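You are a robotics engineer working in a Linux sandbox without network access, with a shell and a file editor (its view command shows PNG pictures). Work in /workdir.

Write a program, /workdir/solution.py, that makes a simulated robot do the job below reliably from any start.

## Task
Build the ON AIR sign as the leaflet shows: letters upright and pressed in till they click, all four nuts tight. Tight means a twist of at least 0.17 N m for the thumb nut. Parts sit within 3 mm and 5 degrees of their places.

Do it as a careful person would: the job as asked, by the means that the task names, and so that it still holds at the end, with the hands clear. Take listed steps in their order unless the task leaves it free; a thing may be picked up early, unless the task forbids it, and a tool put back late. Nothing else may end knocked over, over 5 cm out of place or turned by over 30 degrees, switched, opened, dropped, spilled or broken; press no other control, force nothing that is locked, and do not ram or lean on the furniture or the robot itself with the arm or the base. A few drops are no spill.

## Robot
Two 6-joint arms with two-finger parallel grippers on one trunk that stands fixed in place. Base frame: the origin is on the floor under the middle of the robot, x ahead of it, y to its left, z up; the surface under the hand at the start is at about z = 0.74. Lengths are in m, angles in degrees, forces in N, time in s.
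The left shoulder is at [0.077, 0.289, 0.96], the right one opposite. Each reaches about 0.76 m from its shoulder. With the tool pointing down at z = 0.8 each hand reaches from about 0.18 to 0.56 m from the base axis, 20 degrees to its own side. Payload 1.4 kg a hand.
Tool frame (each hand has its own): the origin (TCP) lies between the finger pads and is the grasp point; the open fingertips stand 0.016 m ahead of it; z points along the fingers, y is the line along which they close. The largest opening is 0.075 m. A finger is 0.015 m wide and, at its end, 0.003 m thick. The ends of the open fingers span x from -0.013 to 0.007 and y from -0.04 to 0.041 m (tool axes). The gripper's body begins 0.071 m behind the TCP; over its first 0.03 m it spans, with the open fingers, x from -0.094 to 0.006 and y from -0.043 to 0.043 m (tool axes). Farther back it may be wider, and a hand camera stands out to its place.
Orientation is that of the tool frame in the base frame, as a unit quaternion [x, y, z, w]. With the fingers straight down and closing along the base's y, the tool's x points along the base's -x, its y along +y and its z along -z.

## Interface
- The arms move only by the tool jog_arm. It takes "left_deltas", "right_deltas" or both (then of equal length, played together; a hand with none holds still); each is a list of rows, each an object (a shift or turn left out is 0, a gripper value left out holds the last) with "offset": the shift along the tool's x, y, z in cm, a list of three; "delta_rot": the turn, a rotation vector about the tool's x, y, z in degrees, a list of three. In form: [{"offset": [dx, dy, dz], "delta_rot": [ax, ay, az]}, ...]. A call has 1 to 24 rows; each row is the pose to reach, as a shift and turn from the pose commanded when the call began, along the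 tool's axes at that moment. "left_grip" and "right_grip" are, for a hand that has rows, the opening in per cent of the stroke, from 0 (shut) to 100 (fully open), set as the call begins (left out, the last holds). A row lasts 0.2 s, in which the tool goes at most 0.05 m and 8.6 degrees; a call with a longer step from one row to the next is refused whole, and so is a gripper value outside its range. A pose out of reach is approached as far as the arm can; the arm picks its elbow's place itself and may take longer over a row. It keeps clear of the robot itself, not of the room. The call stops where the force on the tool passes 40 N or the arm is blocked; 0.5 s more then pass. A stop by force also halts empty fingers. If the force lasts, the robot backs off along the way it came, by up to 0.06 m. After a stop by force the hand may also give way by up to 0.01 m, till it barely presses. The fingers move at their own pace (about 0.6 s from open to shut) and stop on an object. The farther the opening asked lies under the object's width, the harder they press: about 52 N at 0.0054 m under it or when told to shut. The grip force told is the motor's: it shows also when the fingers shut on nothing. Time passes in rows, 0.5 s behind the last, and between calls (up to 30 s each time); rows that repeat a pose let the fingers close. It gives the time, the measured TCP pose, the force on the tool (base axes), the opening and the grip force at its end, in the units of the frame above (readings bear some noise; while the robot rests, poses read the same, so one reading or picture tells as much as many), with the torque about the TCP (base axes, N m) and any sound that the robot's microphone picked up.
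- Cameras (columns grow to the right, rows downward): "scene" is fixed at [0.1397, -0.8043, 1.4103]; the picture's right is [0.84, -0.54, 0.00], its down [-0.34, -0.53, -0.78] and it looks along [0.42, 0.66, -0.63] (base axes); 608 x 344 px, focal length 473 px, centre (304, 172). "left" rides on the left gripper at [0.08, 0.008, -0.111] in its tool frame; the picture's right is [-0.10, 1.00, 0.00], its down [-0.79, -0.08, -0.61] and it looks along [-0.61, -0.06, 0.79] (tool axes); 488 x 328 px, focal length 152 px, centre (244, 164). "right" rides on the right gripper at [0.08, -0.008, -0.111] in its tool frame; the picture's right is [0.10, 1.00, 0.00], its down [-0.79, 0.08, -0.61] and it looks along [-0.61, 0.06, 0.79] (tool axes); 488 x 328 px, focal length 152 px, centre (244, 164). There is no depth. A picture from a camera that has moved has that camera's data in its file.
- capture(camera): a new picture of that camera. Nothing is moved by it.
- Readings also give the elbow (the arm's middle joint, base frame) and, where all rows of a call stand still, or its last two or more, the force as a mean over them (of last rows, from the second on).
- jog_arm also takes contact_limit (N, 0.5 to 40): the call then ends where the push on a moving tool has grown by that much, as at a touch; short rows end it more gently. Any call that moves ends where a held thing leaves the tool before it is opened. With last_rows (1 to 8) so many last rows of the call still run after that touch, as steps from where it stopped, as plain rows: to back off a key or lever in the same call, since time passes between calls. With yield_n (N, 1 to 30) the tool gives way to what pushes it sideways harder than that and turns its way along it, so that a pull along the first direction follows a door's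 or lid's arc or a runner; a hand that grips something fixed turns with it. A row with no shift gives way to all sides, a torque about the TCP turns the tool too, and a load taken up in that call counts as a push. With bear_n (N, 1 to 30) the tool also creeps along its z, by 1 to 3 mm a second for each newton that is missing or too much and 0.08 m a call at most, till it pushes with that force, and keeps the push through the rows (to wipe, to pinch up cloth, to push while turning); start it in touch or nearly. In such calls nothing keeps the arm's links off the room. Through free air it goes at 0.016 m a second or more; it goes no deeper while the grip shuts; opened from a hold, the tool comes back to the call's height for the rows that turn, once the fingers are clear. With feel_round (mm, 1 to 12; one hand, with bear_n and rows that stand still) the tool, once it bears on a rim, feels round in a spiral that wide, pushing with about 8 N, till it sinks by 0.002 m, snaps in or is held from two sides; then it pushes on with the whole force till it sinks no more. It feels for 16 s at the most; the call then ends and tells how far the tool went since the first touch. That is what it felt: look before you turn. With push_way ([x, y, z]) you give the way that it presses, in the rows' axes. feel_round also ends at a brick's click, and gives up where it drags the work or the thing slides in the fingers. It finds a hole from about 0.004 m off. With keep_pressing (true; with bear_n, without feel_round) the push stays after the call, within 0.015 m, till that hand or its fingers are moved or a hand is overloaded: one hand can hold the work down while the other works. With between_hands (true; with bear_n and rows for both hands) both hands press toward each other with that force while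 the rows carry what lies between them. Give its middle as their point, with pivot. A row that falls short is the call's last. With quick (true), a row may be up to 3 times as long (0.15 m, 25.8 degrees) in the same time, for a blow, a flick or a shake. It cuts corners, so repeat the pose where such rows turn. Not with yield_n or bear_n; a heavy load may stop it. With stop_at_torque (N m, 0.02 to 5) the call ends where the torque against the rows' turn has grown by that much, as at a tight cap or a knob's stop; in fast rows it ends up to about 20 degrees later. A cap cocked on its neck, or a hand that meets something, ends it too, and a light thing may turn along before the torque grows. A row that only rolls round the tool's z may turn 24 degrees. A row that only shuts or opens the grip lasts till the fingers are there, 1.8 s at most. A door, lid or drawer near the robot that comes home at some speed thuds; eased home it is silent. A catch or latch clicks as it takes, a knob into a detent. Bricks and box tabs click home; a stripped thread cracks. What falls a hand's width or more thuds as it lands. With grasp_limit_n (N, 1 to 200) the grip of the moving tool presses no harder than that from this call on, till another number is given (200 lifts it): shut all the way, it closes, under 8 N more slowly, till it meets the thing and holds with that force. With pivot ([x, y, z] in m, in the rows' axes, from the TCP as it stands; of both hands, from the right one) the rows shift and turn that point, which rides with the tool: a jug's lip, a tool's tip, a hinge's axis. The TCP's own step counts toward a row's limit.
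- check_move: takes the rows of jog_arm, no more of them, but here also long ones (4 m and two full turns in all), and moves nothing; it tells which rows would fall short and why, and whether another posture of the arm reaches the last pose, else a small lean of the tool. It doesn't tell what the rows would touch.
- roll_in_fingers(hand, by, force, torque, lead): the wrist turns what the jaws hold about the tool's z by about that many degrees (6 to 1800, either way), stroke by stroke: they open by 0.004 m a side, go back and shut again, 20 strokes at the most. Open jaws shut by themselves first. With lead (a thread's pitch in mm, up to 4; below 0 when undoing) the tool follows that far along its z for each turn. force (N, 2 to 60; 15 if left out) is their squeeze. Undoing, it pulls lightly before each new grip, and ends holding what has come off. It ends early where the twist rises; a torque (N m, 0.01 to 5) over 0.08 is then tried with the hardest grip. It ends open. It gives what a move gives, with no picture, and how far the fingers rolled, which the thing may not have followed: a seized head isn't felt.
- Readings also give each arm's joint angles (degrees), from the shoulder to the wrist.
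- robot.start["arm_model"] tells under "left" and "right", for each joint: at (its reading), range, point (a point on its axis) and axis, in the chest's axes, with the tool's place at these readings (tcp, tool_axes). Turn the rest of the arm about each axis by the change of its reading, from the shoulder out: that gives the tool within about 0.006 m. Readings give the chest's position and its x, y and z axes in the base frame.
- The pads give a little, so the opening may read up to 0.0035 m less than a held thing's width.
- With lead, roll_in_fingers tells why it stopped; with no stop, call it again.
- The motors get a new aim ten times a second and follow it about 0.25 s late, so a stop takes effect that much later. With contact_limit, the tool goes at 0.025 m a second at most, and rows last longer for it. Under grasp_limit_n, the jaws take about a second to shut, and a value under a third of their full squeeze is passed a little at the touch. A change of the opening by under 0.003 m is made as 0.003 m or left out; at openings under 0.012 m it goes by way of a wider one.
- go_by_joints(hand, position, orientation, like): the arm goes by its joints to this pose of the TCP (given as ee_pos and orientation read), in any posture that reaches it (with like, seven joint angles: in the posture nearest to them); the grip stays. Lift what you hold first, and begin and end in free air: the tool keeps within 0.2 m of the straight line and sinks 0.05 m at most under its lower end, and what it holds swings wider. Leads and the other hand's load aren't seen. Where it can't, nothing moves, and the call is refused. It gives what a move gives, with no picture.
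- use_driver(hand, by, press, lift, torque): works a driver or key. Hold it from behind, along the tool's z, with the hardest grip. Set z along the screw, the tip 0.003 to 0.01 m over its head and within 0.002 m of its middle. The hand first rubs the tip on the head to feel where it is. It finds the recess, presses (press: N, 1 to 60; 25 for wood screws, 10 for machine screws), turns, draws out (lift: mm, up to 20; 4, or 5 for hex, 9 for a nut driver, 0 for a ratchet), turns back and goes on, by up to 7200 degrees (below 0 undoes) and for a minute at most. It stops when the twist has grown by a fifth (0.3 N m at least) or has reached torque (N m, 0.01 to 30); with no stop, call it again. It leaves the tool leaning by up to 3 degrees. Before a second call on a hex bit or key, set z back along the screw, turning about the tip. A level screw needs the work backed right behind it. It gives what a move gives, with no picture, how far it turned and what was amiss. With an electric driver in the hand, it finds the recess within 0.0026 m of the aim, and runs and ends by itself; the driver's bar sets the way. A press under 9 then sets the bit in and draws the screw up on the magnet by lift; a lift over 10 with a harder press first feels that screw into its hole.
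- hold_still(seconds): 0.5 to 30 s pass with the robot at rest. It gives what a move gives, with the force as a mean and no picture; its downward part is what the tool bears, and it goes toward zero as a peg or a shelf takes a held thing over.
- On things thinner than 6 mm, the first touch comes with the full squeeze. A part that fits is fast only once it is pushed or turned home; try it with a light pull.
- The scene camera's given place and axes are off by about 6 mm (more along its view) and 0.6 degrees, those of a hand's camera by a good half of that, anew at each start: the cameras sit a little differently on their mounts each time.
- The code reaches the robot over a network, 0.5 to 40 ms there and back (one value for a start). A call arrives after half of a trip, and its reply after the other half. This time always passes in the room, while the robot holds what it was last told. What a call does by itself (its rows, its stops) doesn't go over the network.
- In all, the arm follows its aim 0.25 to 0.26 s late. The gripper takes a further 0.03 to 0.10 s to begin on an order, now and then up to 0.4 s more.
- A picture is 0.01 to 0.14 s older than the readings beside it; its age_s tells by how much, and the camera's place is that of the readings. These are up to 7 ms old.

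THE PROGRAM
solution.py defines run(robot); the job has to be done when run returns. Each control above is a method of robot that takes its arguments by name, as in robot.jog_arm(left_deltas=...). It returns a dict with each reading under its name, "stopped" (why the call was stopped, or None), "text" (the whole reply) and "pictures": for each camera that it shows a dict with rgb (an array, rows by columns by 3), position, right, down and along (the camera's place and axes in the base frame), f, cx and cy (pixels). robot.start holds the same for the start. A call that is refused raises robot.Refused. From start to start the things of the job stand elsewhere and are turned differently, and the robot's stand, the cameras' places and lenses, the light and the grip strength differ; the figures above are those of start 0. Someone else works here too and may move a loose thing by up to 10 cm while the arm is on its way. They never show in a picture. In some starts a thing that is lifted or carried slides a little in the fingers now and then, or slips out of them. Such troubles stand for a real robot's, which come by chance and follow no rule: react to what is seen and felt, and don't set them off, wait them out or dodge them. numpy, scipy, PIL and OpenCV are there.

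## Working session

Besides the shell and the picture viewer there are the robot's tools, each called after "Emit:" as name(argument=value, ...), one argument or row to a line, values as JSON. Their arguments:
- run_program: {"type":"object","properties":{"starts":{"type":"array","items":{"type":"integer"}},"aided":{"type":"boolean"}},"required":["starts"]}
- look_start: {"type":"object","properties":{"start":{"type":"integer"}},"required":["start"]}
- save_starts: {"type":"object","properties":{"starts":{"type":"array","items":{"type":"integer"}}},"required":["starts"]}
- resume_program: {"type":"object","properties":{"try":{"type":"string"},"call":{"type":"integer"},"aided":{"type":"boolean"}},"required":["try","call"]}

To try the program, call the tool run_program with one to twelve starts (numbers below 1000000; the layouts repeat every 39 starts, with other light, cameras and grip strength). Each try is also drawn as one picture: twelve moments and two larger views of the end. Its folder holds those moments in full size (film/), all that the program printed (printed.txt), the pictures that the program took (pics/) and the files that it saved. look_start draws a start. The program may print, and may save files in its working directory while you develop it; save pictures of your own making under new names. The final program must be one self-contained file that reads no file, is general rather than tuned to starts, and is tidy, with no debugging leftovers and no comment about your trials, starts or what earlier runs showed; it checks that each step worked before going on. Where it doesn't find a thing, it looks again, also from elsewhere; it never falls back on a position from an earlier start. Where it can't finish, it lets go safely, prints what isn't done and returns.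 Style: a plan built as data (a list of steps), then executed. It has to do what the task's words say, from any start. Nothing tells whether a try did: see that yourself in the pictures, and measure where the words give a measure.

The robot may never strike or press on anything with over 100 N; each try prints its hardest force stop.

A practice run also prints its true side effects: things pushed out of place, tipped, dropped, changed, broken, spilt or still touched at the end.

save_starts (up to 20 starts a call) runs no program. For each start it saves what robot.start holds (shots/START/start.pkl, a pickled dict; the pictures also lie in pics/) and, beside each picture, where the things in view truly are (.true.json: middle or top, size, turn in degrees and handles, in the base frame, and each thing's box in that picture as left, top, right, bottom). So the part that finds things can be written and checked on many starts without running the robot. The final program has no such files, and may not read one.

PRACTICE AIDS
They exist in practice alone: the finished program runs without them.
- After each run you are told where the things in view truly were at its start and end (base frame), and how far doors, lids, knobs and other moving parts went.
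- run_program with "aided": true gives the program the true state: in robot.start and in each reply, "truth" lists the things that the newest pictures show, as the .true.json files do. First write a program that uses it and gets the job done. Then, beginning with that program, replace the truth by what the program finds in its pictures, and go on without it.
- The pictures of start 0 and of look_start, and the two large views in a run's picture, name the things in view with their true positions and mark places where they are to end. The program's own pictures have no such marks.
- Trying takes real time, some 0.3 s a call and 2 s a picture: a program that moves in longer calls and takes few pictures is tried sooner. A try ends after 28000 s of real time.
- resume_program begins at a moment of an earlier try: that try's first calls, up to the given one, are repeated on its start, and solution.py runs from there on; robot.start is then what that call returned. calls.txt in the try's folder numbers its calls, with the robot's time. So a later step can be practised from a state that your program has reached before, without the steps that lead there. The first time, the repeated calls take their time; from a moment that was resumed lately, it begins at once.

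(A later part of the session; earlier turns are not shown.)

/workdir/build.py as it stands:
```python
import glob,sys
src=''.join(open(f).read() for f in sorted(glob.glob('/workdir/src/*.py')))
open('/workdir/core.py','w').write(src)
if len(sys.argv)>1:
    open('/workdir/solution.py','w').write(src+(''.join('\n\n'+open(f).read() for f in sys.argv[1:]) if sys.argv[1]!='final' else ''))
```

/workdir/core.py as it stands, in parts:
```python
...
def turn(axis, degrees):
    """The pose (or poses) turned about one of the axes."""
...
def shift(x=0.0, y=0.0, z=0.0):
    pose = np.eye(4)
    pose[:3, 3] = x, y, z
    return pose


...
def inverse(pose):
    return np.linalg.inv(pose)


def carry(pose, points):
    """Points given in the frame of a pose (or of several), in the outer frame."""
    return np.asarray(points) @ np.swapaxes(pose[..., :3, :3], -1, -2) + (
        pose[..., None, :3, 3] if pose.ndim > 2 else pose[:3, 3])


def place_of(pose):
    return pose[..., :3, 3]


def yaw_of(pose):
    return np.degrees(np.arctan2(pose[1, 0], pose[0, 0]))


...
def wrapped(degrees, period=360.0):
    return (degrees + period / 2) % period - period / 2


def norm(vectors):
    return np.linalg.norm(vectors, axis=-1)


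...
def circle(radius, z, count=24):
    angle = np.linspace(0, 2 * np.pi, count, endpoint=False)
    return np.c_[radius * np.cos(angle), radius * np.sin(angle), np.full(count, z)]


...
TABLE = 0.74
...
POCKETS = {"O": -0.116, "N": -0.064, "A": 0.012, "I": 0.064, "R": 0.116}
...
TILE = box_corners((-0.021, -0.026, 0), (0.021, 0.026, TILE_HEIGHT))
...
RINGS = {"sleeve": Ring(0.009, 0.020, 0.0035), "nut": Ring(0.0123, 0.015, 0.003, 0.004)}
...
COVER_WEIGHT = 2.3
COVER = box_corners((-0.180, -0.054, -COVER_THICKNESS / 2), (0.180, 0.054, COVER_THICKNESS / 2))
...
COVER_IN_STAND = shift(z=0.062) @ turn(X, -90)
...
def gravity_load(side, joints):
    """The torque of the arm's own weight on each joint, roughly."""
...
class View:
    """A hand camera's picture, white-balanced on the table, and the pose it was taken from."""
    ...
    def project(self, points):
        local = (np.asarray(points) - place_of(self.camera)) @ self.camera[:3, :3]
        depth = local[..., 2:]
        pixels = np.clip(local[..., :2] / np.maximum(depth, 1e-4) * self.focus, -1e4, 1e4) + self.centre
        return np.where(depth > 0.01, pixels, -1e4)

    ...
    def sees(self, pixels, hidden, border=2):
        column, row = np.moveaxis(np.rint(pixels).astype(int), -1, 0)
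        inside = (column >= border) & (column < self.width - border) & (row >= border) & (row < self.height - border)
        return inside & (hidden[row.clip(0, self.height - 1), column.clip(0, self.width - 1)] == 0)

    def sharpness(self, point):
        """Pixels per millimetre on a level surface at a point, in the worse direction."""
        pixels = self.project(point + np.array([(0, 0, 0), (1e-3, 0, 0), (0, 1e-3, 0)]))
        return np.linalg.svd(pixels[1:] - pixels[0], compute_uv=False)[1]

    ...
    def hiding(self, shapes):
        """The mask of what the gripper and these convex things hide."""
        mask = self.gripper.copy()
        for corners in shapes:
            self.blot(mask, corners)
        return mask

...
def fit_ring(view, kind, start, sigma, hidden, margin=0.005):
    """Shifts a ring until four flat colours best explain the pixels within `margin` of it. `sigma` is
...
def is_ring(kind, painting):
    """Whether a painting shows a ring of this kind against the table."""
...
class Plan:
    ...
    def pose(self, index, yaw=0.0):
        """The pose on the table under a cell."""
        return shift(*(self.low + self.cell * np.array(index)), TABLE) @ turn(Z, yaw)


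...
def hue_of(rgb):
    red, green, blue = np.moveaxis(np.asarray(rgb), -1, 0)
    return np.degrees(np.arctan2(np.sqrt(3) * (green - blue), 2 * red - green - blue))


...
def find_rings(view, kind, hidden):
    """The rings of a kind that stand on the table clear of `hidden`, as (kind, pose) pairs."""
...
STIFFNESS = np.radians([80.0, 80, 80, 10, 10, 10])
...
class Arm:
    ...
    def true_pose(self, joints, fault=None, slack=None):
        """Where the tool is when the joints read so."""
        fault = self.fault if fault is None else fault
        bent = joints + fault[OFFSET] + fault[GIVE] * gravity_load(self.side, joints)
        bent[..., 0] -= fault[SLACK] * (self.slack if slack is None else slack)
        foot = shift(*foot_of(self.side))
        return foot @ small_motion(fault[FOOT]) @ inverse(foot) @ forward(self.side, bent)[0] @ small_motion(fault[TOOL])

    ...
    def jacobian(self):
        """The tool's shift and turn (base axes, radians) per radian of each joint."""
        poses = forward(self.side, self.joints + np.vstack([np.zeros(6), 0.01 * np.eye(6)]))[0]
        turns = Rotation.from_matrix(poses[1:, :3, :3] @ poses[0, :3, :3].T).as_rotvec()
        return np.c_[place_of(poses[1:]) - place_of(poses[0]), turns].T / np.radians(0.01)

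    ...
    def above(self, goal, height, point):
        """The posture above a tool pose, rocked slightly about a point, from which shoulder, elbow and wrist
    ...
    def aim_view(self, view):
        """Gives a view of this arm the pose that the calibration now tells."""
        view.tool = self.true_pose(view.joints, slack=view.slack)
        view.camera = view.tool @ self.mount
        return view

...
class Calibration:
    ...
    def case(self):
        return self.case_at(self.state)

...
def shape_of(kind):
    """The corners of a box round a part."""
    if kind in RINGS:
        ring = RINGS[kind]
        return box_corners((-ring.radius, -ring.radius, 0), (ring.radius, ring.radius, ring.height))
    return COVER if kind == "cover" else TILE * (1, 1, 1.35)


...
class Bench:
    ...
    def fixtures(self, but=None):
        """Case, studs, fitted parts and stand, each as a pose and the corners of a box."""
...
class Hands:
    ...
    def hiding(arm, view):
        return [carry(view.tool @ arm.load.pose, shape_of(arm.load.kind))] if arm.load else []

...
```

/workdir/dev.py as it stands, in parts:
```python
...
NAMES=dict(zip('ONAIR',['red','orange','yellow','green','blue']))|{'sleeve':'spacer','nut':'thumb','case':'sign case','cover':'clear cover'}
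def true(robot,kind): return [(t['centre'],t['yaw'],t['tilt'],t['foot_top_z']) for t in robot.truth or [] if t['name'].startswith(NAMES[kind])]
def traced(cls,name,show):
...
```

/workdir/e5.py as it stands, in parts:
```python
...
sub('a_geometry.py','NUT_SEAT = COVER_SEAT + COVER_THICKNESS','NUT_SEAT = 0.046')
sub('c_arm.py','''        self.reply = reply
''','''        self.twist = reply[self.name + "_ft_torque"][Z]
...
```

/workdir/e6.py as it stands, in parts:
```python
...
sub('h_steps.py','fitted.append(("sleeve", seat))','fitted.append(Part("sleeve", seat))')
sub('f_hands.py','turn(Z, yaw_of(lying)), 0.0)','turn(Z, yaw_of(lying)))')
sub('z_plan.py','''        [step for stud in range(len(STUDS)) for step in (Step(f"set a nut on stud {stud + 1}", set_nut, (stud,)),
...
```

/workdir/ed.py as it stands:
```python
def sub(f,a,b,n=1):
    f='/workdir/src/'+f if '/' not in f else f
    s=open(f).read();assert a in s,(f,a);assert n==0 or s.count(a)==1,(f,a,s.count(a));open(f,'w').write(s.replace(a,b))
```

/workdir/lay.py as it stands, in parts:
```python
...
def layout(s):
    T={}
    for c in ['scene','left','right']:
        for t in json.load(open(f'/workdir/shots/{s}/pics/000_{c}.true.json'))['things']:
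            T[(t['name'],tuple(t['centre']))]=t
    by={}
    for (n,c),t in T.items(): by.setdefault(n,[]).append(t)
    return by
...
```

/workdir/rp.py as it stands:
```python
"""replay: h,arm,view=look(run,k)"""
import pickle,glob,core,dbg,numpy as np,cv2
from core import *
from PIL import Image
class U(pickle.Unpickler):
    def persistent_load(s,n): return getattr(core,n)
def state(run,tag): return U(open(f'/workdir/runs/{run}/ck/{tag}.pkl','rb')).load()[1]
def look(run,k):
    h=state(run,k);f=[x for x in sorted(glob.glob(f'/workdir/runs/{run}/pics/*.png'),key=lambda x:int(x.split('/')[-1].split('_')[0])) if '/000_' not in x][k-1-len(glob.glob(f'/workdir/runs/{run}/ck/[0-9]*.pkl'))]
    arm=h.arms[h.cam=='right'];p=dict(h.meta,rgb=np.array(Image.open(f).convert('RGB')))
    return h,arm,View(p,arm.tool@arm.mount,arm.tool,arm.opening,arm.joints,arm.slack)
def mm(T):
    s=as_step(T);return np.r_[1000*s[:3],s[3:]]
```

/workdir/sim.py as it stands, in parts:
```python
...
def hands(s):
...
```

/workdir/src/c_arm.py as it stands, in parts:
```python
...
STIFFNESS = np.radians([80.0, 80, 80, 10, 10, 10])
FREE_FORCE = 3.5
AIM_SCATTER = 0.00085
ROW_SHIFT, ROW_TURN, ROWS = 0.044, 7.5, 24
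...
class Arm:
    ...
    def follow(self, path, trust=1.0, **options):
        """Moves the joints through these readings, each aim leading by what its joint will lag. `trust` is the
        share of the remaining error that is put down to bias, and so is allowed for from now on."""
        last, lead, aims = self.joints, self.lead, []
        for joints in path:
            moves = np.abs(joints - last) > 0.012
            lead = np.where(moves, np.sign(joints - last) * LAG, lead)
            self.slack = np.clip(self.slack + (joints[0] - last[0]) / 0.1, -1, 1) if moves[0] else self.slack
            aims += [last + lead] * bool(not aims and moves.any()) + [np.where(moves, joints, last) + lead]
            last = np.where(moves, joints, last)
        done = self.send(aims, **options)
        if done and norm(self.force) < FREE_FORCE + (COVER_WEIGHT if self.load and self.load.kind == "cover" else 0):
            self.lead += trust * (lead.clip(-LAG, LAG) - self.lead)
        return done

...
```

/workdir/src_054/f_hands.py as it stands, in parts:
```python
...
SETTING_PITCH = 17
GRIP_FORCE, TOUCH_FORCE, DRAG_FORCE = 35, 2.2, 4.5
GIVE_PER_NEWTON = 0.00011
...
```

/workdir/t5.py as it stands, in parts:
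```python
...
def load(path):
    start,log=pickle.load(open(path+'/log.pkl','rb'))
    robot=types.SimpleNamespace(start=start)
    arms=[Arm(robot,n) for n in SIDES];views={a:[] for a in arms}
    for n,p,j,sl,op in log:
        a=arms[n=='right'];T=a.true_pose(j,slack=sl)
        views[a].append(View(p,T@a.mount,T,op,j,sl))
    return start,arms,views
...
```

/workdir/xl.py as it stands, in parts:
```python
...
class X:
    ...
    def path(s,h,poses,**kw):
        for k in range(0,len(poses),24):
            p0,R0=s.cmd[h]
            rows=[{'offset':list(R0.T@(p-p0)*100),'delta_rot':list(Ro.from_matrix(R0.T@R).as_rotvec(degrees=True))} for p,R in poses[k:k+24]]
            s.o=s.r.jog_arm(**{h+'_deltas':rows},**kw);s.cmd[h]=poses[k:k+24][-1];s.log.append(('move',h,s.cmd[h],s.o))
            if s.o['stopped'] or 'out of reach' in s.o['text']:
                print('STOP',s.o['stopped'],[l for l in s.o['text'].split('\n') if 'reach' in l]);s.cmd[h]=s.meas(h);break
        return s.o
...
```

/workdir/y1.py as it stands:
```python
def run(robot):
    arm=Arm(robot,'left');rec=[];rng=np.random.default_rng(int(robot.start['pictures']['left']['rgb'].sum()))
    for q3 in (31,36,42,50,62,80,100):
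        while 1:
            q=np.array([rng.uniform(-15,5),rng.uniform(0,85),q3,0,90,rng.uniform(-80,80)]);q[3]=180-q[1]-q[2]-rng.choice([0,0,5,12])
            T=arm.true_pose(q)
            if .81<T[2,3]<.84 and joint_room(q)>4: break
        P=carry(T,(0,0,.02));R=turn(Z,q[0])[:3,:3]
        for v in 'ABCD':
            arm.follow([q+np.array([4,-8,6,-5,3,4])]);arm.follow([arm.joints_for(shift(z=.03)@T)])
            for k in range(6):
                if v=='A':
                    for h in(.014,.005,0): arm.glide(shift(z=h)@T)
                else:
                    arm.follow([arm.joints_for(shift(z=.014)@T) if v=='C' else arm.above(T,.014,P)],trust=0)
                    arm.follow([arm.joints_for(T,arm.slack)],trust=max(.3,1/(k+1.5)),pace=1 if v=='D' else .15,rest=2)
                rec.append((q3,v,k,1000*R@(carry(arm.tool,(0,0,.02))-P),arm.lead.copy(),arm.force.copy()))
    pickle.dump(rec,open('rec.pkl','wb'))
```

Emit:
run_program(
  starts=[9,48],
)

```text
start 9: the program ran to its end; ended at 590 s after 434 calls; force stops 0; side effects: none; picture: runs/056_start9/film.png
truly, at the start (base frame, m): sign case middle [0.426, -0.118, 0.768], turned -90.0 degrees; spacer sleeve middle [0.497, -0.473, 0.75], turned -176.0 degrees; spacer sleeve middle [0.308, -0.23, 0.75], turned 129.0 degrees; spacer sleeve middle [0.44, -0.391, 0.75], turned -98.0 degrees; spacer sleeve middle [0.325, -0.355, 0.75], turned -9.0 degrees; clear cover middle [0.581, -0.168, 0.802], turned -91.0 degrees; red letter tile middle [0.587, 0.172, 0.749], turned -142.0 degrees; orange letter tile middle [0.36, 0.124, 0.749], turned 126.0 degrees; yellow letter tile middle [0.307, -0.023, 0.749], turned 65.0 degrees; green letter tile middle [0.337, 0.268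, 0.749], turned -148.0 degrees; blue letter tile middle [0.498, 0.135, 0.749], turned 103.0 degrees; thumb nut middle [0.371, -0.477, 0.747], turned -56.0 degrees; thumb nut middle [0.637, -0.362, 0.747], turned -43.0 degrees; thumb nut middle [0.294, -0.404, 0.747], turned 103.0 degrees; thumb nut middle [0.461, -0.586, 0.747], turned 154.0 degrees; cover stand middle [0.581, -0.168, 0.752], turned -91.0 degrees
truly, at the end (base frame, m): sign case middle [0.426, -0.118, 0.768], turned -90.0 degrees; spacer sleeve middle [0.497, -0.473, 0.75], turned -176.0 degrees; spacer sleeve middle [0.308, -0.23, 0.75], turned 129.0 degrees; spacer sleeve middle [0.44, -0.391, 0.75], turned -98.0 degrees; spacer sleeve middle [0.325, -0.355, 0.75], turned -9.0 degrees; clear cover middle [0.581, -0.168, 0.802], turned -91.0 degrees; red letter tile middle [0.587, 0.172, 0.749], turned -142.0 degrees; orange letter tile middle [0.36, 0.124, 0.749], turned 126.0 degrees; yellow letter tile middle [0.307, -0.023, 0.749], turned 65.0 degrees; green letter tile middle [0.337, 0.268, 0.749], turned -148.0 degrees; blue letter tile middle [0.498, 0.135, 0.749], turned 103.0 degrees; thumb nut middle [0.371, -0.477, 0.747], turned -56.0 degrees; thumb nut middle [0.637, -0.362, 0.747], turned -43.0 degrees; thumb nut middle [0.294, -0.404, 0.747], turned 103.0 degrees; thumb nut middle [0.461, -0.586, 0.747], turned 154.0 degrees; cover stand middle [0.581, -0.168, 0.752], turned -91.0 degrees

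start 48: the program ran to its end; ended at 592 s after 434 calls; force stops 0; side effects: none; picture: runs/056_start48/film.png
truly, at the start (base frame, m): sign case middle [0.426, -0.118, 0.768], turned -90.0 degrees; spacer sleeve middle [0.497, -0.473, 0.75], turned -176.0 degrees; spacer sleeve middle [0.308, -0.23, 0.75], turned 129.0 degrees; spacer sleeve middle [0.44, -0.391, 0.75], turned -98.0 degrees; spacer sleeve middle [0.325, -0.355, 0.75], turned -9.0 degrees; clear cover middle [0.581, -0.168, 0.802], turned -91.0 degrees; red letter tile middle [0.587, 0.172, 0.749], turned -142.0 degrees; orange letter tile middle [0.36, 0.124, 0.749], turned 126.0 degrees; yellow letter tile middle [0.307, -0.023, 0.749], turned 65.0 degrees; green letter tile middle [0.337, 0.268, 0.749], turned -148.0 degrees; blue letter tile middle [0.498, 0.135, 0.749], turned 103.0 degrees; thumb nut middle [0.371, -0.477, 0.747], turned -56.0 degrees; thumb nut middle [0.637, -0.362, 0.747], turned -43.0 degrees; thumb nut middle [0.294, -0.404, 0.747], turned 103.0 degrees; thumb nut middle [0.461, -0.586, 0.747], turned 154.0 degrees; cover stand middle [0.581, -0.168, 0.752], turned -91.0 degrees
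truly, at the end (base frame, m): sign case middle [0.426, -0.118, 0.768], turned -90.0 degrees; spacer sleeve middle [0.497, -0.473, 0.75], turned -176.0 degrees; spacer sleeve middle [0.308, -0.23, 0.75], turned 129.0 degrees; spacer sleeve middle [0.44, -0.391, 0.75], turned -98.0 degrees; spacer sleeve middle [0.325, -0.355, 0.75], turned -9.0 degrees; clear cover middle [0.581, -0.168, 0.802], turned -91.0 degrees; red letter tile middle [0.587, 0.172, 0.749], turned -142.0 degrees; orange letter tile middle [0.36, 0.124, 0.749], turned 126.0 degrees; yellow letter tile middle [0.307, -0.023, 0.749], turned 65.0 degrees; green letter tile middle [0.337, 0.268, 0.749], turned -148.0 degrees; blue letter tile middle [0.498, 0.135, 0.749], turned 103.0 degrees; thumb nut middle [0.371, -0.477, 0.747], turned -56.0 degrees; thumb nut middle [0.637, -0.362, 0.747], turned -43.0 degrees; thumb nut middle [0.294, -0.404, 0.747], turned 103.0 degrees; thumb nut middle [0.461, -0.586, 0.747], turned 154.0 degrees; cover stand middle [0.581, -0.168, 0.752], turned -91.0 degrees
```

```bash
cd /workdir && cat > z18.py <<'E'
import pickle,glob,sys,numpy as np
np.set_printoptions(precision=1,suppress=True,linewidth=220)
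rec=sum([pickle.load(open(f,'rb')) for f in glob.glob(f'runs/{sys.argv[1]}_*/rec.pkl')],[])
V=sorted({r[1] for r in rec})
rms=lambda f:np.sqrt(np.mean([r[3]**2 for r in rec if f(r)],axis=0))
for q3 in sorted({r[0] for r in rec}): print(q3,*[f'{v} {rms(lambda r:r[0]==q3 and r[1]==v)}' for v in V])
for k in range(6): print('k',k,*[f'{v} {rms(lambda r:r[2]==k and r[1]==v)}' for v in V])
E
python3 z18.py 056
```

```text
31 A [2.6 0.5 4.1] B [1.6 0.6 2. ] C [1.4 1.4 3.2] D [0.9 0.2 2.4]
36 A [1.7 0.7 2.7] B [0.8 0.6 3.3] C [1.5 0.5 2.9] D [1.7 0.4 5.3]
42 A [2.5 0.7 3.1] B [1.2 0.9 2.6] C [1.5 1.  2.2] D [1.9 0.9 3.5]
50 A [1.3 0.9 2.6] B [1.2 0.6 2.6] C [1.5 0.9 2.3] D [1.6 0.5 3.4]
62 A [1.5 0.6 1.8] B [1.5 0.6 2.6] C [1.2 0.7 1.4] D [1.1 0.7 2.7]
80 A [1.6 0.5 2. ] B [0.8 0.6 1. ] C [1.  0.7 1.5] D [1.3 0.8 1.7]
100 A [1.6 0.5 1.4] B [1.2 0.5 1.1] C [0.8 0.7 0.5] D [1.  0.6 0.9]
k 0 A [2.2 0.7 1.8] B [1.8 0.9 2.7] C [1.8 1.2 2.1] D [1.8 0.9 4. ]
k 1 A [2.  0.5 2.5] B [1.1 0.8 2.6] C [0.9 0.9 2.6] D [1.4 0.5 3.1]
k 2 A [1.9 0.4 2.3] B [1.4 0.5 2.5] C [1.3 0.8 2.6] D [0.9 0.7 3.1]
k 3 A [2.1 0.7 3.3] B [0.9 0.5 1.8] C [1.3 0.7 1.8] D [1.5 0.4 3. ]
k 4 A [1.8 1.  3.3] B [1.2 0.7 2.6] C [1.1 0.9 1.7] D [1.4 0.6 3. ]
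k 5 A [1.4 0.3 2.5] B [0.8 0.4 1.2] C [1.  0.7 2. ] D [1.4 0.6 2.2]
```

```bash
cd /workdir && python3 - <<'E'
import pickle,numpy as np
np.set_printoptions(precision=1,suppress=True,linewidth=220,sign=' ',floatmode='fixed')
for s in (9,48):
  rec=pickle.load(open(f'runs/056_start{s}/rec.pkl','rb'))
  for q3 in (36,50,62):
    for v in 'B':
        r=[x for x in rec if x[0]==q3 and x[1]==v]
        print(s,q3,v,'z',np.array([x[3][2] for x in r]),'r',np.array([x[3][0] for x in r]),'F',np.array([np.linalg.norm(x[5]) for x in r]),r[-1][4][1:4],r[-1][5])
E
```

```text
9 36 B z [-2.4 -4.5 -2.1 -2.6 -0.3 -2.7] r [-0.5  0.8  1.2  0.3  1.1  1.7] F [ 5.0  4.5  4.6  2.2  3.5  3.9] [-1.8  2.1 -0.9] [ 3.8  1.1 -0.1]
9 50 B z [-3.3 -2.7 -1.7 -2.1 -1.5 -2.8] r [ 0.7  1.7  0.9 -0.3  1.1 -0.0] F [ 4.0  3.5  1.0  2.9  4.1  3.4] [-1.0  0.6 -0.3] [ 3.4  0.7  0.0]
9 62 B z [-1.8 -0.4  3.0 -0.2  1.6 -0.6] r [ 2.2  0.4  1.8  0.7  2.5 -0.6] F [ 2.1  3.4  2.2  2.4  2.4  3.6] [-0.7  0.2 -0.3] [ 3.5  0.8 -0.4]
48 36 B z [-3.2 -3.7 -3.7 -3.0 -6.3 -0.4] r [ 0.9  0.1 -0.3  0.3  0.0  0.6] F [ 4.5  4.0  4.0  3.8  2.6  2.8] [-1.0  1.0 -0.7] [ 2.7  0.6  0.0]
48 50 B z [-3.2 -3.7 -1.0 -2.1 -3.1 -1.6] r [ 1.2  1.4  1.8  1.8  1.8 -0.2] F [ 4.0  4.2  2.7  3.7  3.3  4.6] [-1.0  0.7 -0.5] [ 4.6  0.6 -0.2]
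48 62 B z [-4.5  0.0  6.0 -0.5 -2.9  0.0] r [-0.5 -0.2  3.1 -0.7 -0.9  0.6] F [ 2.9  1.9  1.5  3.1  3.4  3.3] [-0.6  0.2 -0.1] [ 3.3  0.2 -0.1]
```

```bash
cd /workdir && python3 - <<'E'
from ed import sub
sub('c_arm.py','''        if done and norm(self.force) < FREE_FORCE + (COVER_WEIGHT if self.load and self.load.kind == "cover" else 0):
''','''        weight = COVER_WEIGHT if self.load and self.load.kind == "cover" else 0
        if done and abs(self.force[2] + weight) < TOUCH_FORCE and norm(self.force[:2]) < FRICTION_FORCE:
''')
sub('c_arm.py','FREE_FORCE = 3.5\n','TOUCH_FORCE, FRICTION_FORCE = 2.2, 7.0\n')
sub('f_hands.py','GRIP_FORCE, TOUCH_FORCE, DRAG_FORCE = 35, 2.2, 4.5','GRIP_FORCE, DRAG_FORCE = 35, 4.5')
E
sed -i "s/for q3 in (31,36,42,50,62,80,100)/for q3 in (31,36,42,50,62,80,100)*3/; s/rec.append((q3,v,k,\(.*\),arm.force.copy()))/rec.append((q3,v,k,\1,arm.force.copy(),arm.joints-arm.joints_for(T,arm.slack),arm.joints.copy(),np.array(arm.reply['left_ft_torque'])))/" y1.py && python3 build.py dev.py y1.py; grep -n "FREE_FORCE" src/*
```

```text
(no output)
```

Emit:
run_program(
  starts=[9],
)

```text
start 9: the program ran to its end; ended at 1772 s after 1302 calls; force stops 0; side effects: none; picture: runs/057_start9/film.png
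truly, at the start (base frame, m): sign case middle [0.426, -0.118, 0.768], turned -90.0 degrees; spacer sleeve middle [0.497, -0.473, 0.75], turned -176.0 degrees; spacer sleeve middle [0.308, -0.23, 0.75], turned 129.0 degrees; spacer sleeve middle [0.44, -0.391, 0.75], turned -98.0 degrees; spacer sleeve middle [0.325, -0.355, 0.75], turned -9.0 degrees; clear cover middle [0.581, -0.168, 0.802], turned -91.0 degrees; red letter tile middle [0.587, 0.172, 0.749], turned -142.0 degrees; orange letter tile middle [0.36, 0.124, 0.749], turned 126.0 degrees; yellow letter tile middle [0.307, -0.023, 0.749], turned 65.0 degrees; green letter tile middle [0.337, 0.268, 0.749], turned -148.0 degrees; blue letter tile middle [0.498, 0.135, 0.749], turned 103.0 degrees; thumb nut middle [0.371, -0.477, 0.747], turned -56.0 degrees; thumb nut middle [0.637, -0.362, 0.747], turned -43.0 degrees; thumb nut middle [0.294, -0.404, 0.747], turned 103.0 degrees; thumb nut middle [0.461, -0.586, 0.747], turned 154.0 degrees; cover stand middle [0.581, -0.168, 0.752], turned -91.0 degrees
truly, at the end (base frame, m): sign case middle [0.426, -0.118, 0.768], turned -90.0 degrees; spacer sleeve middle [0.497, -0.473, 0.75], turned -176.0 degrees; spacer sleeve middle [0.308, -0.23, 0.75], turned 129.0 degrees; spacer sleeve middle [0.44, -0.391, 0.75], turned -98.0 degrees; spacer sleeve middle [0.325, -0.355, 0.75], turned -9.0 degrees; clear cover middle [0.581, -0.168, 0.802], turned -91.0 degrees; red letter tile middle [0.587, 0.172, 0.749], turned -142.0 degrees; orange letter tile middle [0.36, 0.124, 0.749], turned 126.0 degrees; yellow letter tile middle [0.307, -0.023, 0.749], turned 65.0 degrees; green letter tile middle [0.337, 0.268, 0.749], turned -148.0 degrees; blue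 letter tile middle [0.498, 0.135, 0.749], turned 103.0 degrees; thumb nut middle [0.371, -0.477, 0.747], turned -56.0 degrees; thumb nut middle [0.637, -0.362, 0.747], turned -43.0 degrees; thumb nut middle [0.294, -0.404, 0.747], turned 103.0 degrees; thumb nut middle [0.461, -0.586, 0.747], turned 154.0 degrees; cover stand middle [0.581, -0.168, 0.752], turned -91.0 degrees
```

```bash
cd /workdir && python3 z18.py 057
```

```text
31 A [1.8 0.7 4. ] B [0.9 0.7 2.6] C [1.6 1.  4.8] D [1.6 0.7 3.1]
36 A [1.6 0.5 3.2] B [1.  0.6 2.6] C [2.  0.7 5.4] D [1.6 0.7 4. ]
42 A [1.4 0.7 2.9] B [1.7 0.7 3.4] C [1.6 0.6 2.8] D [1.7 0.7 4.9]
50 A [1.4 0.8 3.1] B [0.9 0.7 2.2] C [1.3 1.2 2.2] D [1.2 0.6 2.9]
62 A [2.3 0.8 3.3] B [1.3 0.5 1.7] C [1.2 0.8 2.3] D [1.7 0.8 2.5]
80 A [1.6 0.4 1.4] B [1.2 0.8 1.2] C [1. 1. 1.] D [1.5 0.6 1.8]
100 A [1.2 0.5 1.1] B [0.8 0.5 0.8] C [1.1 0.8 0.6] D [1.2 0.7 1.4]
k 0 A [1.7 0.7 3. ] B [1.5 0.6 3.8] C [1.5 0.9 3.2] D [1.7 0.7 4.8]
k 1 A [1.4 0.8 2.8] B [1.3 0.8 2.8] C [1.7 1.1 3.2] D [1.6 0.7 2.9]
k 2 A [1.9 0.7 2.9] B [1.  0.7 1.4] C [1.2 1.  3.6] D [1.4 0.6 4.1]
k 3 A [1.6 0.5 2.8] B [1.1 0.7 1.4] C [1.9 0.8 3.9] D [1.5 0.7 2. ]
k 4 A [1.6 0.5 2.9] B [1.  0.4 1.6] C [1.1 0.9 3.2] D [1.7 0.7 2. ]
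k 5 A [1.6 0.5 3.1] B [0.9 0.5 1.3] C [1.  0.7 1.8] D [1.2 0.7 1.8]
```

```bash
cd /workdir && cat > z19.py <<'E'
from sim import *
import pickle
np.set_printoptions(precision=2,suppress=True,linewidth=220,sign=' ',floatmode='fixed')
a=hands(0).arms[0]
rec=pickle.load(open('runs/057_start9/rec.pkl','rb'))
def lead(x): a.joints=x[7];return -a.jacobian().T@np.r_[x[5],x[8]]/STIFFNESS
for i in range(0,len(rec)*2//3,24):
    r=rec[i+6:i+12];L=np.array([lead(x) for x in r]);T=a.true_pose(r[0][7])
    print(r[0][0],'dq',np.round(r[0][7]-a.above(T,.014,carry(T,(0,0,.02))),1)[1:4],'lead',L.mean(0)[1:4],'sd',L.std(0)[1:4],'g',gravity_load(1,r[0][7])[1:4],'err0',r[0][6][1:4])
E
python3 z19.py
```

```text
31 dq [ 4.70 -6.10  3.30] lead [-0.29 -0.44 -3.56] sd [ 0.24  0.34  2.70] g [ 11.75   4.71   0.28] err0 [-0.49 -0.26  0.61]
36 dq [-2.30  7.80 -6.30] lead [ 0.30  0.62  5.33] sd [ 0.06  0.11  1.01] g [ 11.62   4.71   0.27] err0 [-0.65  1.96 -1.21]
42 dq [-1.90  6.80 -5.90] lead [ 0.16  0.40  3.33] sd [ 0.18  0.29  2.21] g [11.13  4.42 -0.01] err0 [-0.55  2.31 -1.21]
50 dq [-1.80  6.50 -6.00] lead [ 0.25  0.56  4.18] sd [ 0.13  0.23  1.60] g [11.01  4.40 -0.00] err0 [ 0.77 -0.69 -0.04]
62 dq [-1.50  5.70 -5.80] lead [ 0.19  0.46  3.19] sd [ 0.06  0.10  0.73] g [10.45  4.35 -0.01] err0 [ 1.24 -1.70  0.85]
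80 dq [ 0.90  1.70 -2.60] lead [ 0.18  0.08 -0.25] sd [ 0.10  0.10  0.49] g [ 9.41  4.34  0.11] err0 [ 0.58 -1.05  0.49]
100 dq [ 1.20  1.70 -3.10] lead [ 0.17  0.09 -0.12] sd [ 0.07  0.06  0.30] g [ 8.15  4.00  0.11] err0 [ 0.47 -0.99  0.84]
31 dq [ 5.10 -6.70  3.60] lead [ 0.20  0.44  4.13] sd [ 0.15  0.23  1.97] g [ 11.53   4.54   0.11] err0 [ 0.07  0.28 -0.31]
36 dq [-3.10  9.20 -6.90] lead [ 0.26  0.51  4.25] sd [ 0.14  0.22  1.63] g [11.35  4.43 -0.01] err0 [ 0.91 -0.54  0.21]
42 dq [-2.70  8.30 -6.70] lead [ 0.29  0.64  5.22] sd [ 0.09  0.11  0.85] g [ 11.31   4.54   0.10] err0 [ 0.90 -1.14  0.79]
50 dq [-1.70  6.40 -5.80] lead [ 0.25  0.61  4.73] sd [ 0.14  0.20  1.32] g [ 11.08   4.70   0.27] err0 [ 0.77 -0.75  0.13]
62 dq [-1.20  5.70 -6.00] lead [ 0.17  0.53  3.75] sd [ 0.03  0.06  0.47] g [ 10.58   4.62   0.28] err0 [-0.23  1.18 -1.14]
80 dq [ 1.10  1.50 -2.60] lead [ 0.19  0.15  0.28] sd [ 0.07  0.04  0.38] g [ 9.41  4.30  0.13] err0 [-0.68  0.99 -1.06]
100 dq [ 1.30  1.40 -2.80] lead [ 0.13  0.05 -0.29] sd [ 0.04  0.05  0.28] g [ 7.94  4.06  0.12] err0 [ 0.07 -0.01 -0.28]
```

```bash
cd /workdir && python3 - <<'E'
import pickle,numpy as np
rec=pickle.load(open('runs/057_start9/rec.pkl','rb'))
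F=np.array([r[5] for r in rec if r[1]=='B']);print(F.mean(0),F.std(0),F[:,2].max(),np.linalg.norm(F[:,:2],axis=1).max())
E
grep -h "^TOUCH_DOWN" -B1 runs/054_*/log.txt | grep -o "F \[.*\] w" | awk -F'[],]' '{print int($3)}' | sort -n | uniq -c | tr '\n' ' '; echo; grep -n "alight\|touch_down\|\.glide(" src/*.py | cut -c1-170
```

```text
[1.95904762 0.16626984 0.04222222] [1.94533729 0.35403958 0.42494423] 0.98 4.872966242444123
     39 2      74 3      60 4      43 5      19 6       9 7       5 8       3 9       1 12       1 15       1 16 
src/c_arm.py:146:    def alight(self, goal, tolerance, points=SMALL_PART):
src/c_arm.py:150:                self.glide(shift(z=height) @ goal)
src/f_hands.py:279:    def touch_down(self, arm, tool):
src/f_hands.py:282:            arm.glide(shift(z=-depth) @ tool, rest=2)
src/f_hands.py:313:        self.touch_down(arm, shift(z=-hold.lift) @ tool)
src/f_hands.py:324:        if not arm.alight(pose @ hold.pose, (0.003, 0.0015)):
src/f_hands.py:343:        arm.glide(shift(z=0.004) @ tool)
src/f_hands.py:344:        self.touch_down(arm, tool)
src/f_hands.py:346:        arm.glide(arm.tool)
src/f_hands.py:365:        arm.alight(shift(z=0.005) @ goal, (0.002, 0.003))
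src/f_hands.py:366:        self.touch_down(arm, goal)
src/f_hands.py:373:            arm.alight(shift(z=0.004) @ goal, (0.0012, 0.003), carry(load.pose, SMALL_PART))
src/f_hands.py:374:            arm.glide(shift(z=-0.006) @ goal, rest=2)
src/f_hands.py:451:        arm.alight(shift(z=0.005) @ tool, (0.0015 if part.kind in RINGS else 0.004, 0.003))
src/f_hands.py:452:        self.touch_down(arm, tool)
src/f_hands.py:455:            arm.glide(shift(*(share * by[:2]), depth) @ tool, rest=2)
src/g_cover.py:159:        arm.alight(shift(z=height) @ leaning, (tolerance, 0.004), carry(arm.load.pose, HOLES))
src/g_cover.py:161:    arm.glide(shift(z=-0.002) @ leaning)
src/g_cover.py:163:        arm.glide(pose, opening=COVER_THICKNESS + share * (STROKE - COVER_THICKNESS))
src/g_cover.py:165:    arm.glide(sunk)
src/g_cover.py:166:    arm.glide(out)
src/g_cover.py:188:    arm.glide(tool)
src/g_cover.py:189:    arm.glide(shift(*(0.004 * ahead)) @ tool)
src/g_cover.py:198:    arm.glide(shift(*(-0.004 * ahead)) @ arm.tool)
src/h_steps.py:15:    arm.alight(shift(*point) @ shift(z=0.004) @ press, (0.002, 0.003))
src/h_steps.py:16:    hands.touch_down(arm, shift(*point) @ press)
src/h_steps.py:46:    arm.glide(shift(z=TABLE + CASE_TOP + 0.002 - (arm.tool @ arm.load.pose)[2, 3]) @ arm.tool)
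src/i_nuts.py:52:    arm.glide(tools[0])
src/i_nuts.py:54:        if (arm.miss(tools[0]) > 0.003).any() and not arm.alight(tools[0], (0.002, 0.002)):
```

```bash
cd /workdir && cat > z20.py <<'E'
"""loose parts at checkpoints versus truth"""
from rp import *
import sys
NAMES=dict(zip('ONAIR',['red','orange','yellow','green','blue']))|{'sleeve':'spacer','nut':'thumb'}
from lay import layout
for run in sys.argv[1:]:
    L=layout(int(run.split('start')[1])%39);T={k:np.array([t['centre'][:2] for n,ts in L.items() if n.startswith(v) for t in ts]) for k,v in NAMES.items()}
    tags=['s1']+[f.split('/')[-1][:-4] for f in sorted(glob.glob(f'runs/{run}/ck/r*.pkl'),key=lambda f:int(f.split('/r')[-1][:-4]))]
    for t in tags[:1]+tags[1:][-2:]:
        h=state(run,t);P=h.bench.loose
        bad=[f'{p.kind}({p.pose[0,3]:.3f},{p.pose[1,3]:.3f}) n{p.sightings} s{p.sharpness:.2f} d{1000*norm(T[p.kind]-p.pose[:2,3]).min():.0f}' for p in P if norm(T[p.kind]-p.pose[:2,3]).min()>.012]
        miss=[(k,x.tolist()) for k in T for x in T[k] if not any(p.kind==k and norm(x-p.pose[:2,3])<.012 for p in P)] if t=='s1' else ''
        print(run,t,'PH',bad,'MISS',miss,'weak',[f'{p.kind[0]}{p.sightings}' for p in P if p.sightings<3 and norm(T[p.kind]-p.pose[:2,3]).min()<=.012])
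E
python3 z20.py 054_start{2,3,5,6,7,8,9,21}
```

```text
054_start2 s1 PH ['nut(0.520,0.621) n1 s0.23 d620', 'sleeve(0.754,-0.168) n1 s0.23 d455', 'sleeve(0.748,-0.137) n1 s0.47 d468'] MISS [('sleeve', [0.193, -0.105])] weak ['I2']
054_start2 r447 PH [] MISS  weak []
054_start2 r474 PH [] MISS  weak []
054_start3 s1 PH ['nut(0.879,0.039) n1 s0.26 d284'] MISS [] weak ['s2']
054_start3 r550 PH ['nut(0.876,0.036) n2 s0.27 d282', 'sleeve(0.736,-0.159) n2 s0.52 d345', 'sleeve(0.263,-0.299) n1 s0.68 d31'] MISS  weak []
054_start3 r838 PH ['nut(0.876,0.036) n2 s0.27 d282', 'sleeve(0.737,-0.159) n3 s0.52 d346'] MISS  weak []
054_start5 s1 PH [] MISS [('sleeve', [0.185, -0.357]), ('sleeve', [0.19, -0.13])] weak ['s2']
054_start5 r612 PH ['R(0.240,0.062) n6 s0.77 d78', 'nut(0.452,0.006) n1 s0.81 d374'] MISS  weak []
054_start5 r645 PH ['R(0.240,0.063) n9 s0.74 d78', 'nut(0.453,0.006) n2 s0.78 d374'] MISS  weak []
054_start6 s1 PH ['N(0.459,0.427) n3 s0.58 d14', 'O(0.675,0.300) n3 s0.36 d12', 'nut(0.702,-0.148) n8 s0.51 d14', 'sleeve(0.536,-0.466) n5 s0.36 d13', 'sleeve(0.577,-0.380) n7 s0.51 d16', 'nut(0.536,-0.327) n8 s0.61 d13'] MISS [('O', [0.667, 0.309]), ('N', [0.447, 0.434]), ('sleeve', [0.545, -0.456]), ('sleeve', [0.583, -0.366]), ('nut', [0.541, -0.315]), ('nut', [0.701, -0.134])] weak []
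054_start6 r895 PH ['nut(0.702,-0.147) n30 s0.60 d13', 'nut(0.411,-0.719) n1 s0.34 d420', 'nut(0.635,-0.189) n6 s0.67 d55'] MISS  weak []
054_start6 r925 PH ['nut(0.701,-0.147) n35 s0.51 d13', 'nut(0.632,-0.187) n10 s0.60 d54'] MISS  weak []
054_start7 s1 PH ['O(0.393,0.371) n5 s0.68 d13', 'N(0.320,0.261) n5 s0.59 d13', 'A(0.714,0.232) n4 s0.52 d16', 'R(0.530,0.267) n6 s0.86 d14', 'N(0.376,-0.164) n1 s0.25 d435'] MISS [('O', [0.38, 0.374]), ('N', [0.308, 0.266]), ('A', [0.702, 0.243]), ('R', [0.519, 0.276])] weak ['n2']
054_start7 r644 PH [] MISS  weak []
054_start7 r675 PH [] MISS  weak []
054_start8 s1 PH ['sleeve(0.822,-0.144) n1 s0.23 d265', 'sleeve(0.448,-0.257) n1 s0.70 d57', 'sleeve(0.334,-0.400) n1 s0.69 d126'] MISS [('nut', [0.198, -0.112])] weak []
054_start8 r770 PH ['sleeve(0.822,-0.144) n1 s0.23 d265', 'sleeve(0.448,-0.257) n1 s0.70 d57', 'sleeve(0.463,0.120) n1 s0.92 d286', 'sleeve(0.862,0.057) n1 s0.26 d421'] MISS  weak []
054_start8 r799 PH ['sleeve(0.822,-0.144) n1 s0.23 d265', 'sleeve(0.448,-0.257) n1 s0.70 d57', 'sleeve(0.463,0.120) n1 s0.92 d286', 'sleeve(0.862,0.057) n1 s0.26 d421'] MISS  weak []
054_start9 s1 PH ['A(0.320,-0.020) n7 s0.59 d13', 'I(0.349,0.274) n4 s0.35 d13', 'O(0.600,0.177) n8 s0.57 d14', 'R(0.510,0.145) n9 s0.31 d16', 'sleeve(0.323,-0.227) n6 s0.55 d15', 'sleeve(0.455,-0.387) n7 s0.51 d16', 'sleeve(0.513,-0.469) n5 s0.38 d17', 'sleeve(0.340,-0.352) n3 s0.50 d15', 'nut(0.309,-0.401) n3 s0.44 d15', 'nut(0.388,-0.468) n5 s0.61 d19', 'nut(0.653,-0.359) n4 s0.39 d16', 'nut(0.478,-0.582) n1 s0.38 d17', 'nut(0.477,-0.562) n2 s0.39 d28'] MISS [('O', [0.587, 0.172]), ('A', [0.307, -0.023]), ('I', [0.337, 0.268]), ('R', [0.498, 0.135]), ('sleeve', [0.497, -0.473]), ('sleeve', [0.308, -0.23]), ('sleeve', [0.44, -0.391]), ('sleeve', [0.325, -0.355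]), ('nut', [0.371, -0.477]), ('nut', [0.637, -0.362]), ('nut', [0.294, -0.404]), ('nut', [0.461, -0.586])] weak []
054_start9 r704 PH ['nut(0.309,-0.400) n13 s0.51 d15', 'nut(0.387,-0.474) n21 s0.66 d16', 'nut(0.653,-0.361) n17 s0.39 d16', 'nut(0.477,-0.583) n11 s0.38 d16', 'nut(0.623,0.562) n1 s0.26 d925', 'sleeve(0.368,0.049) n1 s0.00 d285'] MISS  weak []
054_start9 r730 PH ['nut(0.309,-0.398) n15 s0.52 d16', 'nut(0.387,-0.474) n24 s0.65 d16', 'nut(0.652,-0.360) n20 s0.39 d15', 'nut(0.477,-0.583) n13 s0.37 d17', 'nut(0.623,0.562) n1 s0.26 d925', 'sleeve(0.368,0.049) n1 s0.00 d285'] MISS  weak []
054_start21 s1 PH [] MISS [] weak []
054_start21 r475 PH [] MISS  weak []
```

```bash
cd /workdir && grep -n "SETBACK" -B7 runs/054_start7/log.txt | sed -n 9,17p | cut -c1-140; grep -n "SETBACK the nut is not" -B5 runs/054_start6/log.txt | grep "capture\|SETB" | cut -c1-60 | tr '\n' ' '; python3 -c "
from rp import *
h=state('054_start7','r644');print([(p.kind,np.round(place_of(p.pose),3),p.sightings,round(p.sharpness,2)) for p in h.bench.loose])
from lay import layout
print([t['centre'] for t in layout(7)['thumb nut']])"
```

```text
--
745-=====STEP 12 tighten a nut on stud 2 cpu 54 real 639 sim 805.8
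746-CHECKPOINT s12 578
747-  #579 811.5 jog_ l n=24  [ 386.3 -145.5  853.7] F [-1.2, 2.8, -0.1] w 0.0292 T 0.0 
748-  #580 813.0 jog_ l n=5  [ 369.9 -161.3  799.3] F [-1.2, 2.6, 0.2] w 0.0292 T 0.02 
749-  #581 813.9 jog_ l n=1 {'grasp_limit_n': 200, 'left_grip': 56.8} [ 370.2 -160.6  796.7] F [-1.3, 2.69, 0.26] w 0.0422 T 0.01 
750-  #582 capture 91
751-LOOK case [ 0.63 -0.1   0.07 -0.08] (0.6s)
752:SETBACK the nut is not where it was < fit_nut fetch g pick find
1061-  #841 capture 127 1063:SETBACK the nut is not where it was < fit_nut fetch g p 1144-  #895 capture 144 1146:SETBACK the nut is not where it was < fit_nut fetch g p 1191-  #925 capture 157 1193:SETBACK the nut is not where it was < fit_nut fetch g p [('nut', array([ 0.29, -0.26,  0.74]), 14, np.float64(0.62)), ('nut', array([ 0.59, -0.39,  0.74]), 18, np.float64(0.55))]
[[0.584, -0.381, 0.747], [0.275, -0.088, 0.747], [0.288, -0.255, 0.747], [0.371, -0.166, 0.747]]
```

```bash
cd /workdir && cat > z21.py <<'E'
"""why a ring at x y is rejected in picture k: run k kind x y"""
from rp import *
import sys
np.set_printoptions(precision=2,suppress=True,linewidth=220)
out=[]
for a in sys.argv[1:]:
    run,k,kind,x,y=a.split(',');h,arm,v=look(run,int(k));P=shift(float(x),float(y),TABLE)
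    hid=v.hiding([carry(*t) for t in h.bench.fixtures()])
    p=fit_ring(v,kind,P,(.003,.003,1e-5),hid)
    print(a,'sharp %.2f'%v.sharpness(place_of(P)),p and (p.bore,p.top,p.wall,p.ground,round(p.unexplained,2),'hue %.0f'%hue_of(p.top)),is_ring(kind,p),[np.round(place_of(q),3) for _,q in find_rings(v,kind,hid)])
    im=(v.rgb*190).clip(0,255).astype(np.uint8)[...,::-1].copy();c=v.project(carry(P,(0,0,.01))).astype(int)
    cv2.circle(im,tuple(map(int,c)),25,(0,0,255));out.append(im)
while len(out)%2: out.append(out[0]*0)
cv2.imwrite('v/a.png',np.vstack([np.hstack(out[i:i+2]) for i in range(0,len(out),2)]))
E
python3 z21.py 054_start7,91,nut,0.376,-0.172 054_start6,127,nut,0.702,-0.147 054_start6,144,nut,0.635,-0.189 054_start6,157,nut,0.702,-0.147
```

```text
054_start7,91,nut,0.376,-0.172 sharp 0.81 (array([ 0.35,  0.16, -0.12]), array([1.35, 1.24, 0.8 ]), array([2.92, 3.05, 2.47]), array([0.61, 0.59, 0.56]), np.float64(0.66), 'hue 49') False []
054_start6,127,nut,0.702,-0.147 sharp 0.50 (array([0.49, 0.34, 0.07]), array([0.96, 0.74, 0.34]), array([0.7 , 0.56, 0.29]), array([0.79, 0.77, 0.76]), np.float64(0.09), 'hue 40') True [array([ 0.7 , -0.15,  0.74]), array([ 0.59, -0.23,  0.74]), array([ 0.63, -0.18,  0.74])]
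054_start6,144,nut,0.635,-0.189 sharp 0.05 (array([0.64, 0.59, 0.55]), array([0.96, 0.94, 0.92]), array([0.46, 0.35, 0.19]), array([1.  , 0.99, 0.99]), np.float64(0.23), 'hue 36') False []
054_start6,157,nut,0.702,-0.147 sharp 0.78 None False []
```

View /workdir/v/a.png

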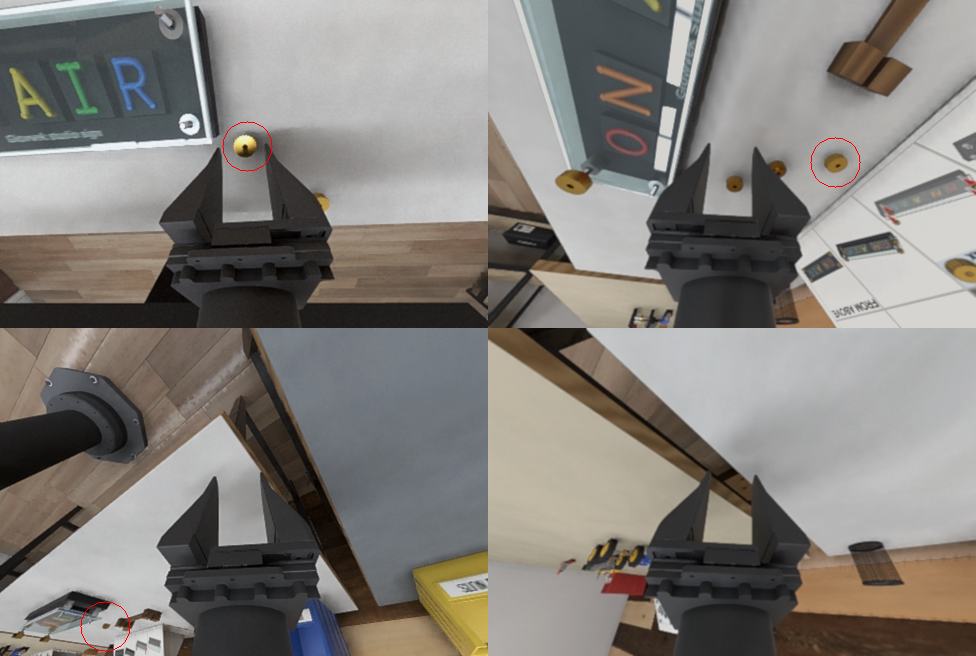

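```bash
cd /workdir && cat > ds.py <<'E'
"""dataset of views with the truth in the program's frame: for run,k,h,arm,view,T in views(pattern)"""
from rp import *
import os
NAMES=dict(zip('ONAIR',['red','orange','yellow','green','blue']))|{'sleeve':'spacer','nut':'thumb'}
from lay import layout
def views(pat,every=1):
    for R in sorted(sum([glob.glob('runs/'+p) for p in pat.split()],[])):
        run=R.split('/')[1];ks=sorted(int(os.path.basename(f)[:-4]) for f in glob.glob(R+'/ck/[0-9]*.pkl'))
        if not os.path.exists(R+'/ck/s1.pkl'): continue
        h1=state(run,'s1');c=layout(int(run.split('start')[1])%39)['sign case'][0];C=shift(*c['centre'][:2],TABLE)@turn(Z,c['yaw'])
        G=h1.bench.case@turn(Z,180*(abs(wrapped(yaw_of(h1.bench.case)-c['yaw']))>90))@inverse(C)
        for k in ks[::every]:
            h,arm,v=look(run,k)
            if not getattr(h,'truth',None): continue
            if h.step==0:
                h.bench=h1.bench;a=h1.arms[h.arms.index(arm)];v=View(dict(h.meta,rgb=v.raw),a.true_pose(v.joints,slack=v.slack)@a.mount,a.true_pose(v.joints,slack=v.slack),v.opening,v.joints,v.slack)
            T=[(kind,carry(G,[*t['centre'][:2],t['foot_top_z'][0]]),t['tilt']) for t in h.truth for kind,n in NAMES.items() if t['name'].startswith(n)]
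            yield run,k,h,arm,v,T
E
sed -i 's/    return h,arm,View(p,arm.tool@arm.mount,arm.tool,arm.opening,arm.joints,arm.slack)/    v=View(p,arm.tool@arm.mount,arm.tool,arm.opening,arm.joints,arm.slack);v.raw=p["rgb"]\n    return h,arm,v/' rp.py
cat > z22.py <<'E'
from ds import *
import sys,pickle
np.set_printoptions(precision=2,suppress=True,linewidth=220)
D=[];core_is=core.is_ring
for run,k,h,arm,v,T in views(sys.argv[1]):
    if arm.load: continue
    b=h.bench;shapes=[carry(*t) for t in b.fixtures()]+[carry(p.pose,TILE) for p in b.loose if p.kind in POCKETS];hid=v.hiding(shapes)
    veil=v.hiding(shapes+[carry(b.stand@COVER_IN_STAND,COVER)]*b.cover_in_stand)
    for kind in RINGS:
        tr=[p for n,p,t in T if n==kind and abs(p[2]-TABLE)<.003]
        if not tr and kind=='sleeve' and h.step>9: continue
        found=[place_of(p) for _,p in find_rings(v,kind,hid)]
        for p in tr:
            if v.sees(v.project(carry(shift(*p),shape_of(kind))),veil,4).all(): D.append((run,k,kind,'hit' if any(norm(f-p)<.014 for f in found) else 'miss',p,v.sharpness(p)))
        for f in found:
            if not any(norm(f-p)<.022 for p in tr): D.append((run,k,kind,'phantom',f,v.sharpness(f)))
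pickle.dump(D,open(f'v/D{sys.argv[2]}.pkl','wb'))
E
cat > z23.py <<'E'
from ds import *
import sys,pickle
D=sum([pickle.load(open(f'v/D{i}.pkl','rb')) for i in (0,1)],[])
for kind in RINGS:
    for lo,hi in((.22,.3),(.3,.4),(.4,.55),(.55,.7),(.7,9)):
        print(kind,lo,{w:sum(d[2]==kind and d[3]==w and lo<=d[5]<hi for d in D) for w in('hit','miss','phantom')})
rng=np.random.default_rng(0);rows=[]
for kind in RINGS:
  for w,lo in(('miss',.45),('phantom',.3)):
    S=[d for d in D if d[2]==kind and d[3]==w and d[5]>lo];S=[S[i] for i in rng.permutation(len(S))[:20]];ims=[]
    for run,k,_,_,p,s in S:
        h,arm,v=look(run,k)
        if h.step==0:
            a=state(run,'s1').arms[h.arms.index(arm)];a.aim_view(v)
        c=v.project(p+(0,0,.012));im=cv2.resize(cv2.getRectSubPix(v.raw[...,::-1].copy(),(56,56),tuple(map(float,c))),(120,120),interpolation=cv2.INTER_CUBIC)
        cv2.putText(im,f'{run[:3]}_{run.split("start")[1]},{k}',(1,10),0,.36,(0,0,255));cv2.putText(im,f'{p[0]:.2f} {p[1]:.2f} s{s:.1f}',(1,117),0,.36,(255,0,0));ims.append(im)
    ims+=[np.zeros((120,120,3),np.uint8)]*(20-len(ims));rows+=[np.hstack(ims[:10]),np.hstack(ims[10:])]
cv2.imwrite('v/a.png',np.vstack(rows))
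E
python3 build.py; export OMP_NUM_THREADS=1; (time python3 z22.py "054_start[2356]" 0) 2>&1 | grep -v "^$\|user\|sys" & python3 z22.py "054_start[789] 054_start21" 1; wait; python3 z23.py
```

```text
real	2m31.317s
sleeve 0.22 {'hit': np.int64(53), 'miss': np.int64(5), 'phantom': np.int64(9)}
sleeve 0.3 {'hit': np.int64(71), 'miss': np.int64(1), 'phantom': np.int64(1)}
sleeve 0.4 {'hit': np.int64(93), 'miss': np.int64(17), 'phantom': np.int64(5)}
sleeve 0.55 {'hit': np.int64(93), 'miss': np.int64(3), 'phantom': np.int64(4)}
sleeve 0.7 {'hit': np.int64(61), 'miss': np.int64(4), 'phantom': np.int64(5)}
nut 0.22 {'hit': np.int64(109), 'miss': np.int64(1), 'phantom': np.int64(9)}
nut 0.3 {'hit': np.int64(114), 'miss': np.int64(2), 'phantom': np.int64(5)}
nut 0.4 {'hit': np.int64(151), 'miss': np.int64(12), 'phantom': np.int64(2)}
nut 0.55 {'hit': np.int64(83), 'miss': np.int64(6), 'phantom': np.int64(0)}
nut 0.7 {'hit': np.int64(51), 'miss': np.int64(8), 'phantom': np.int64(2)}
```

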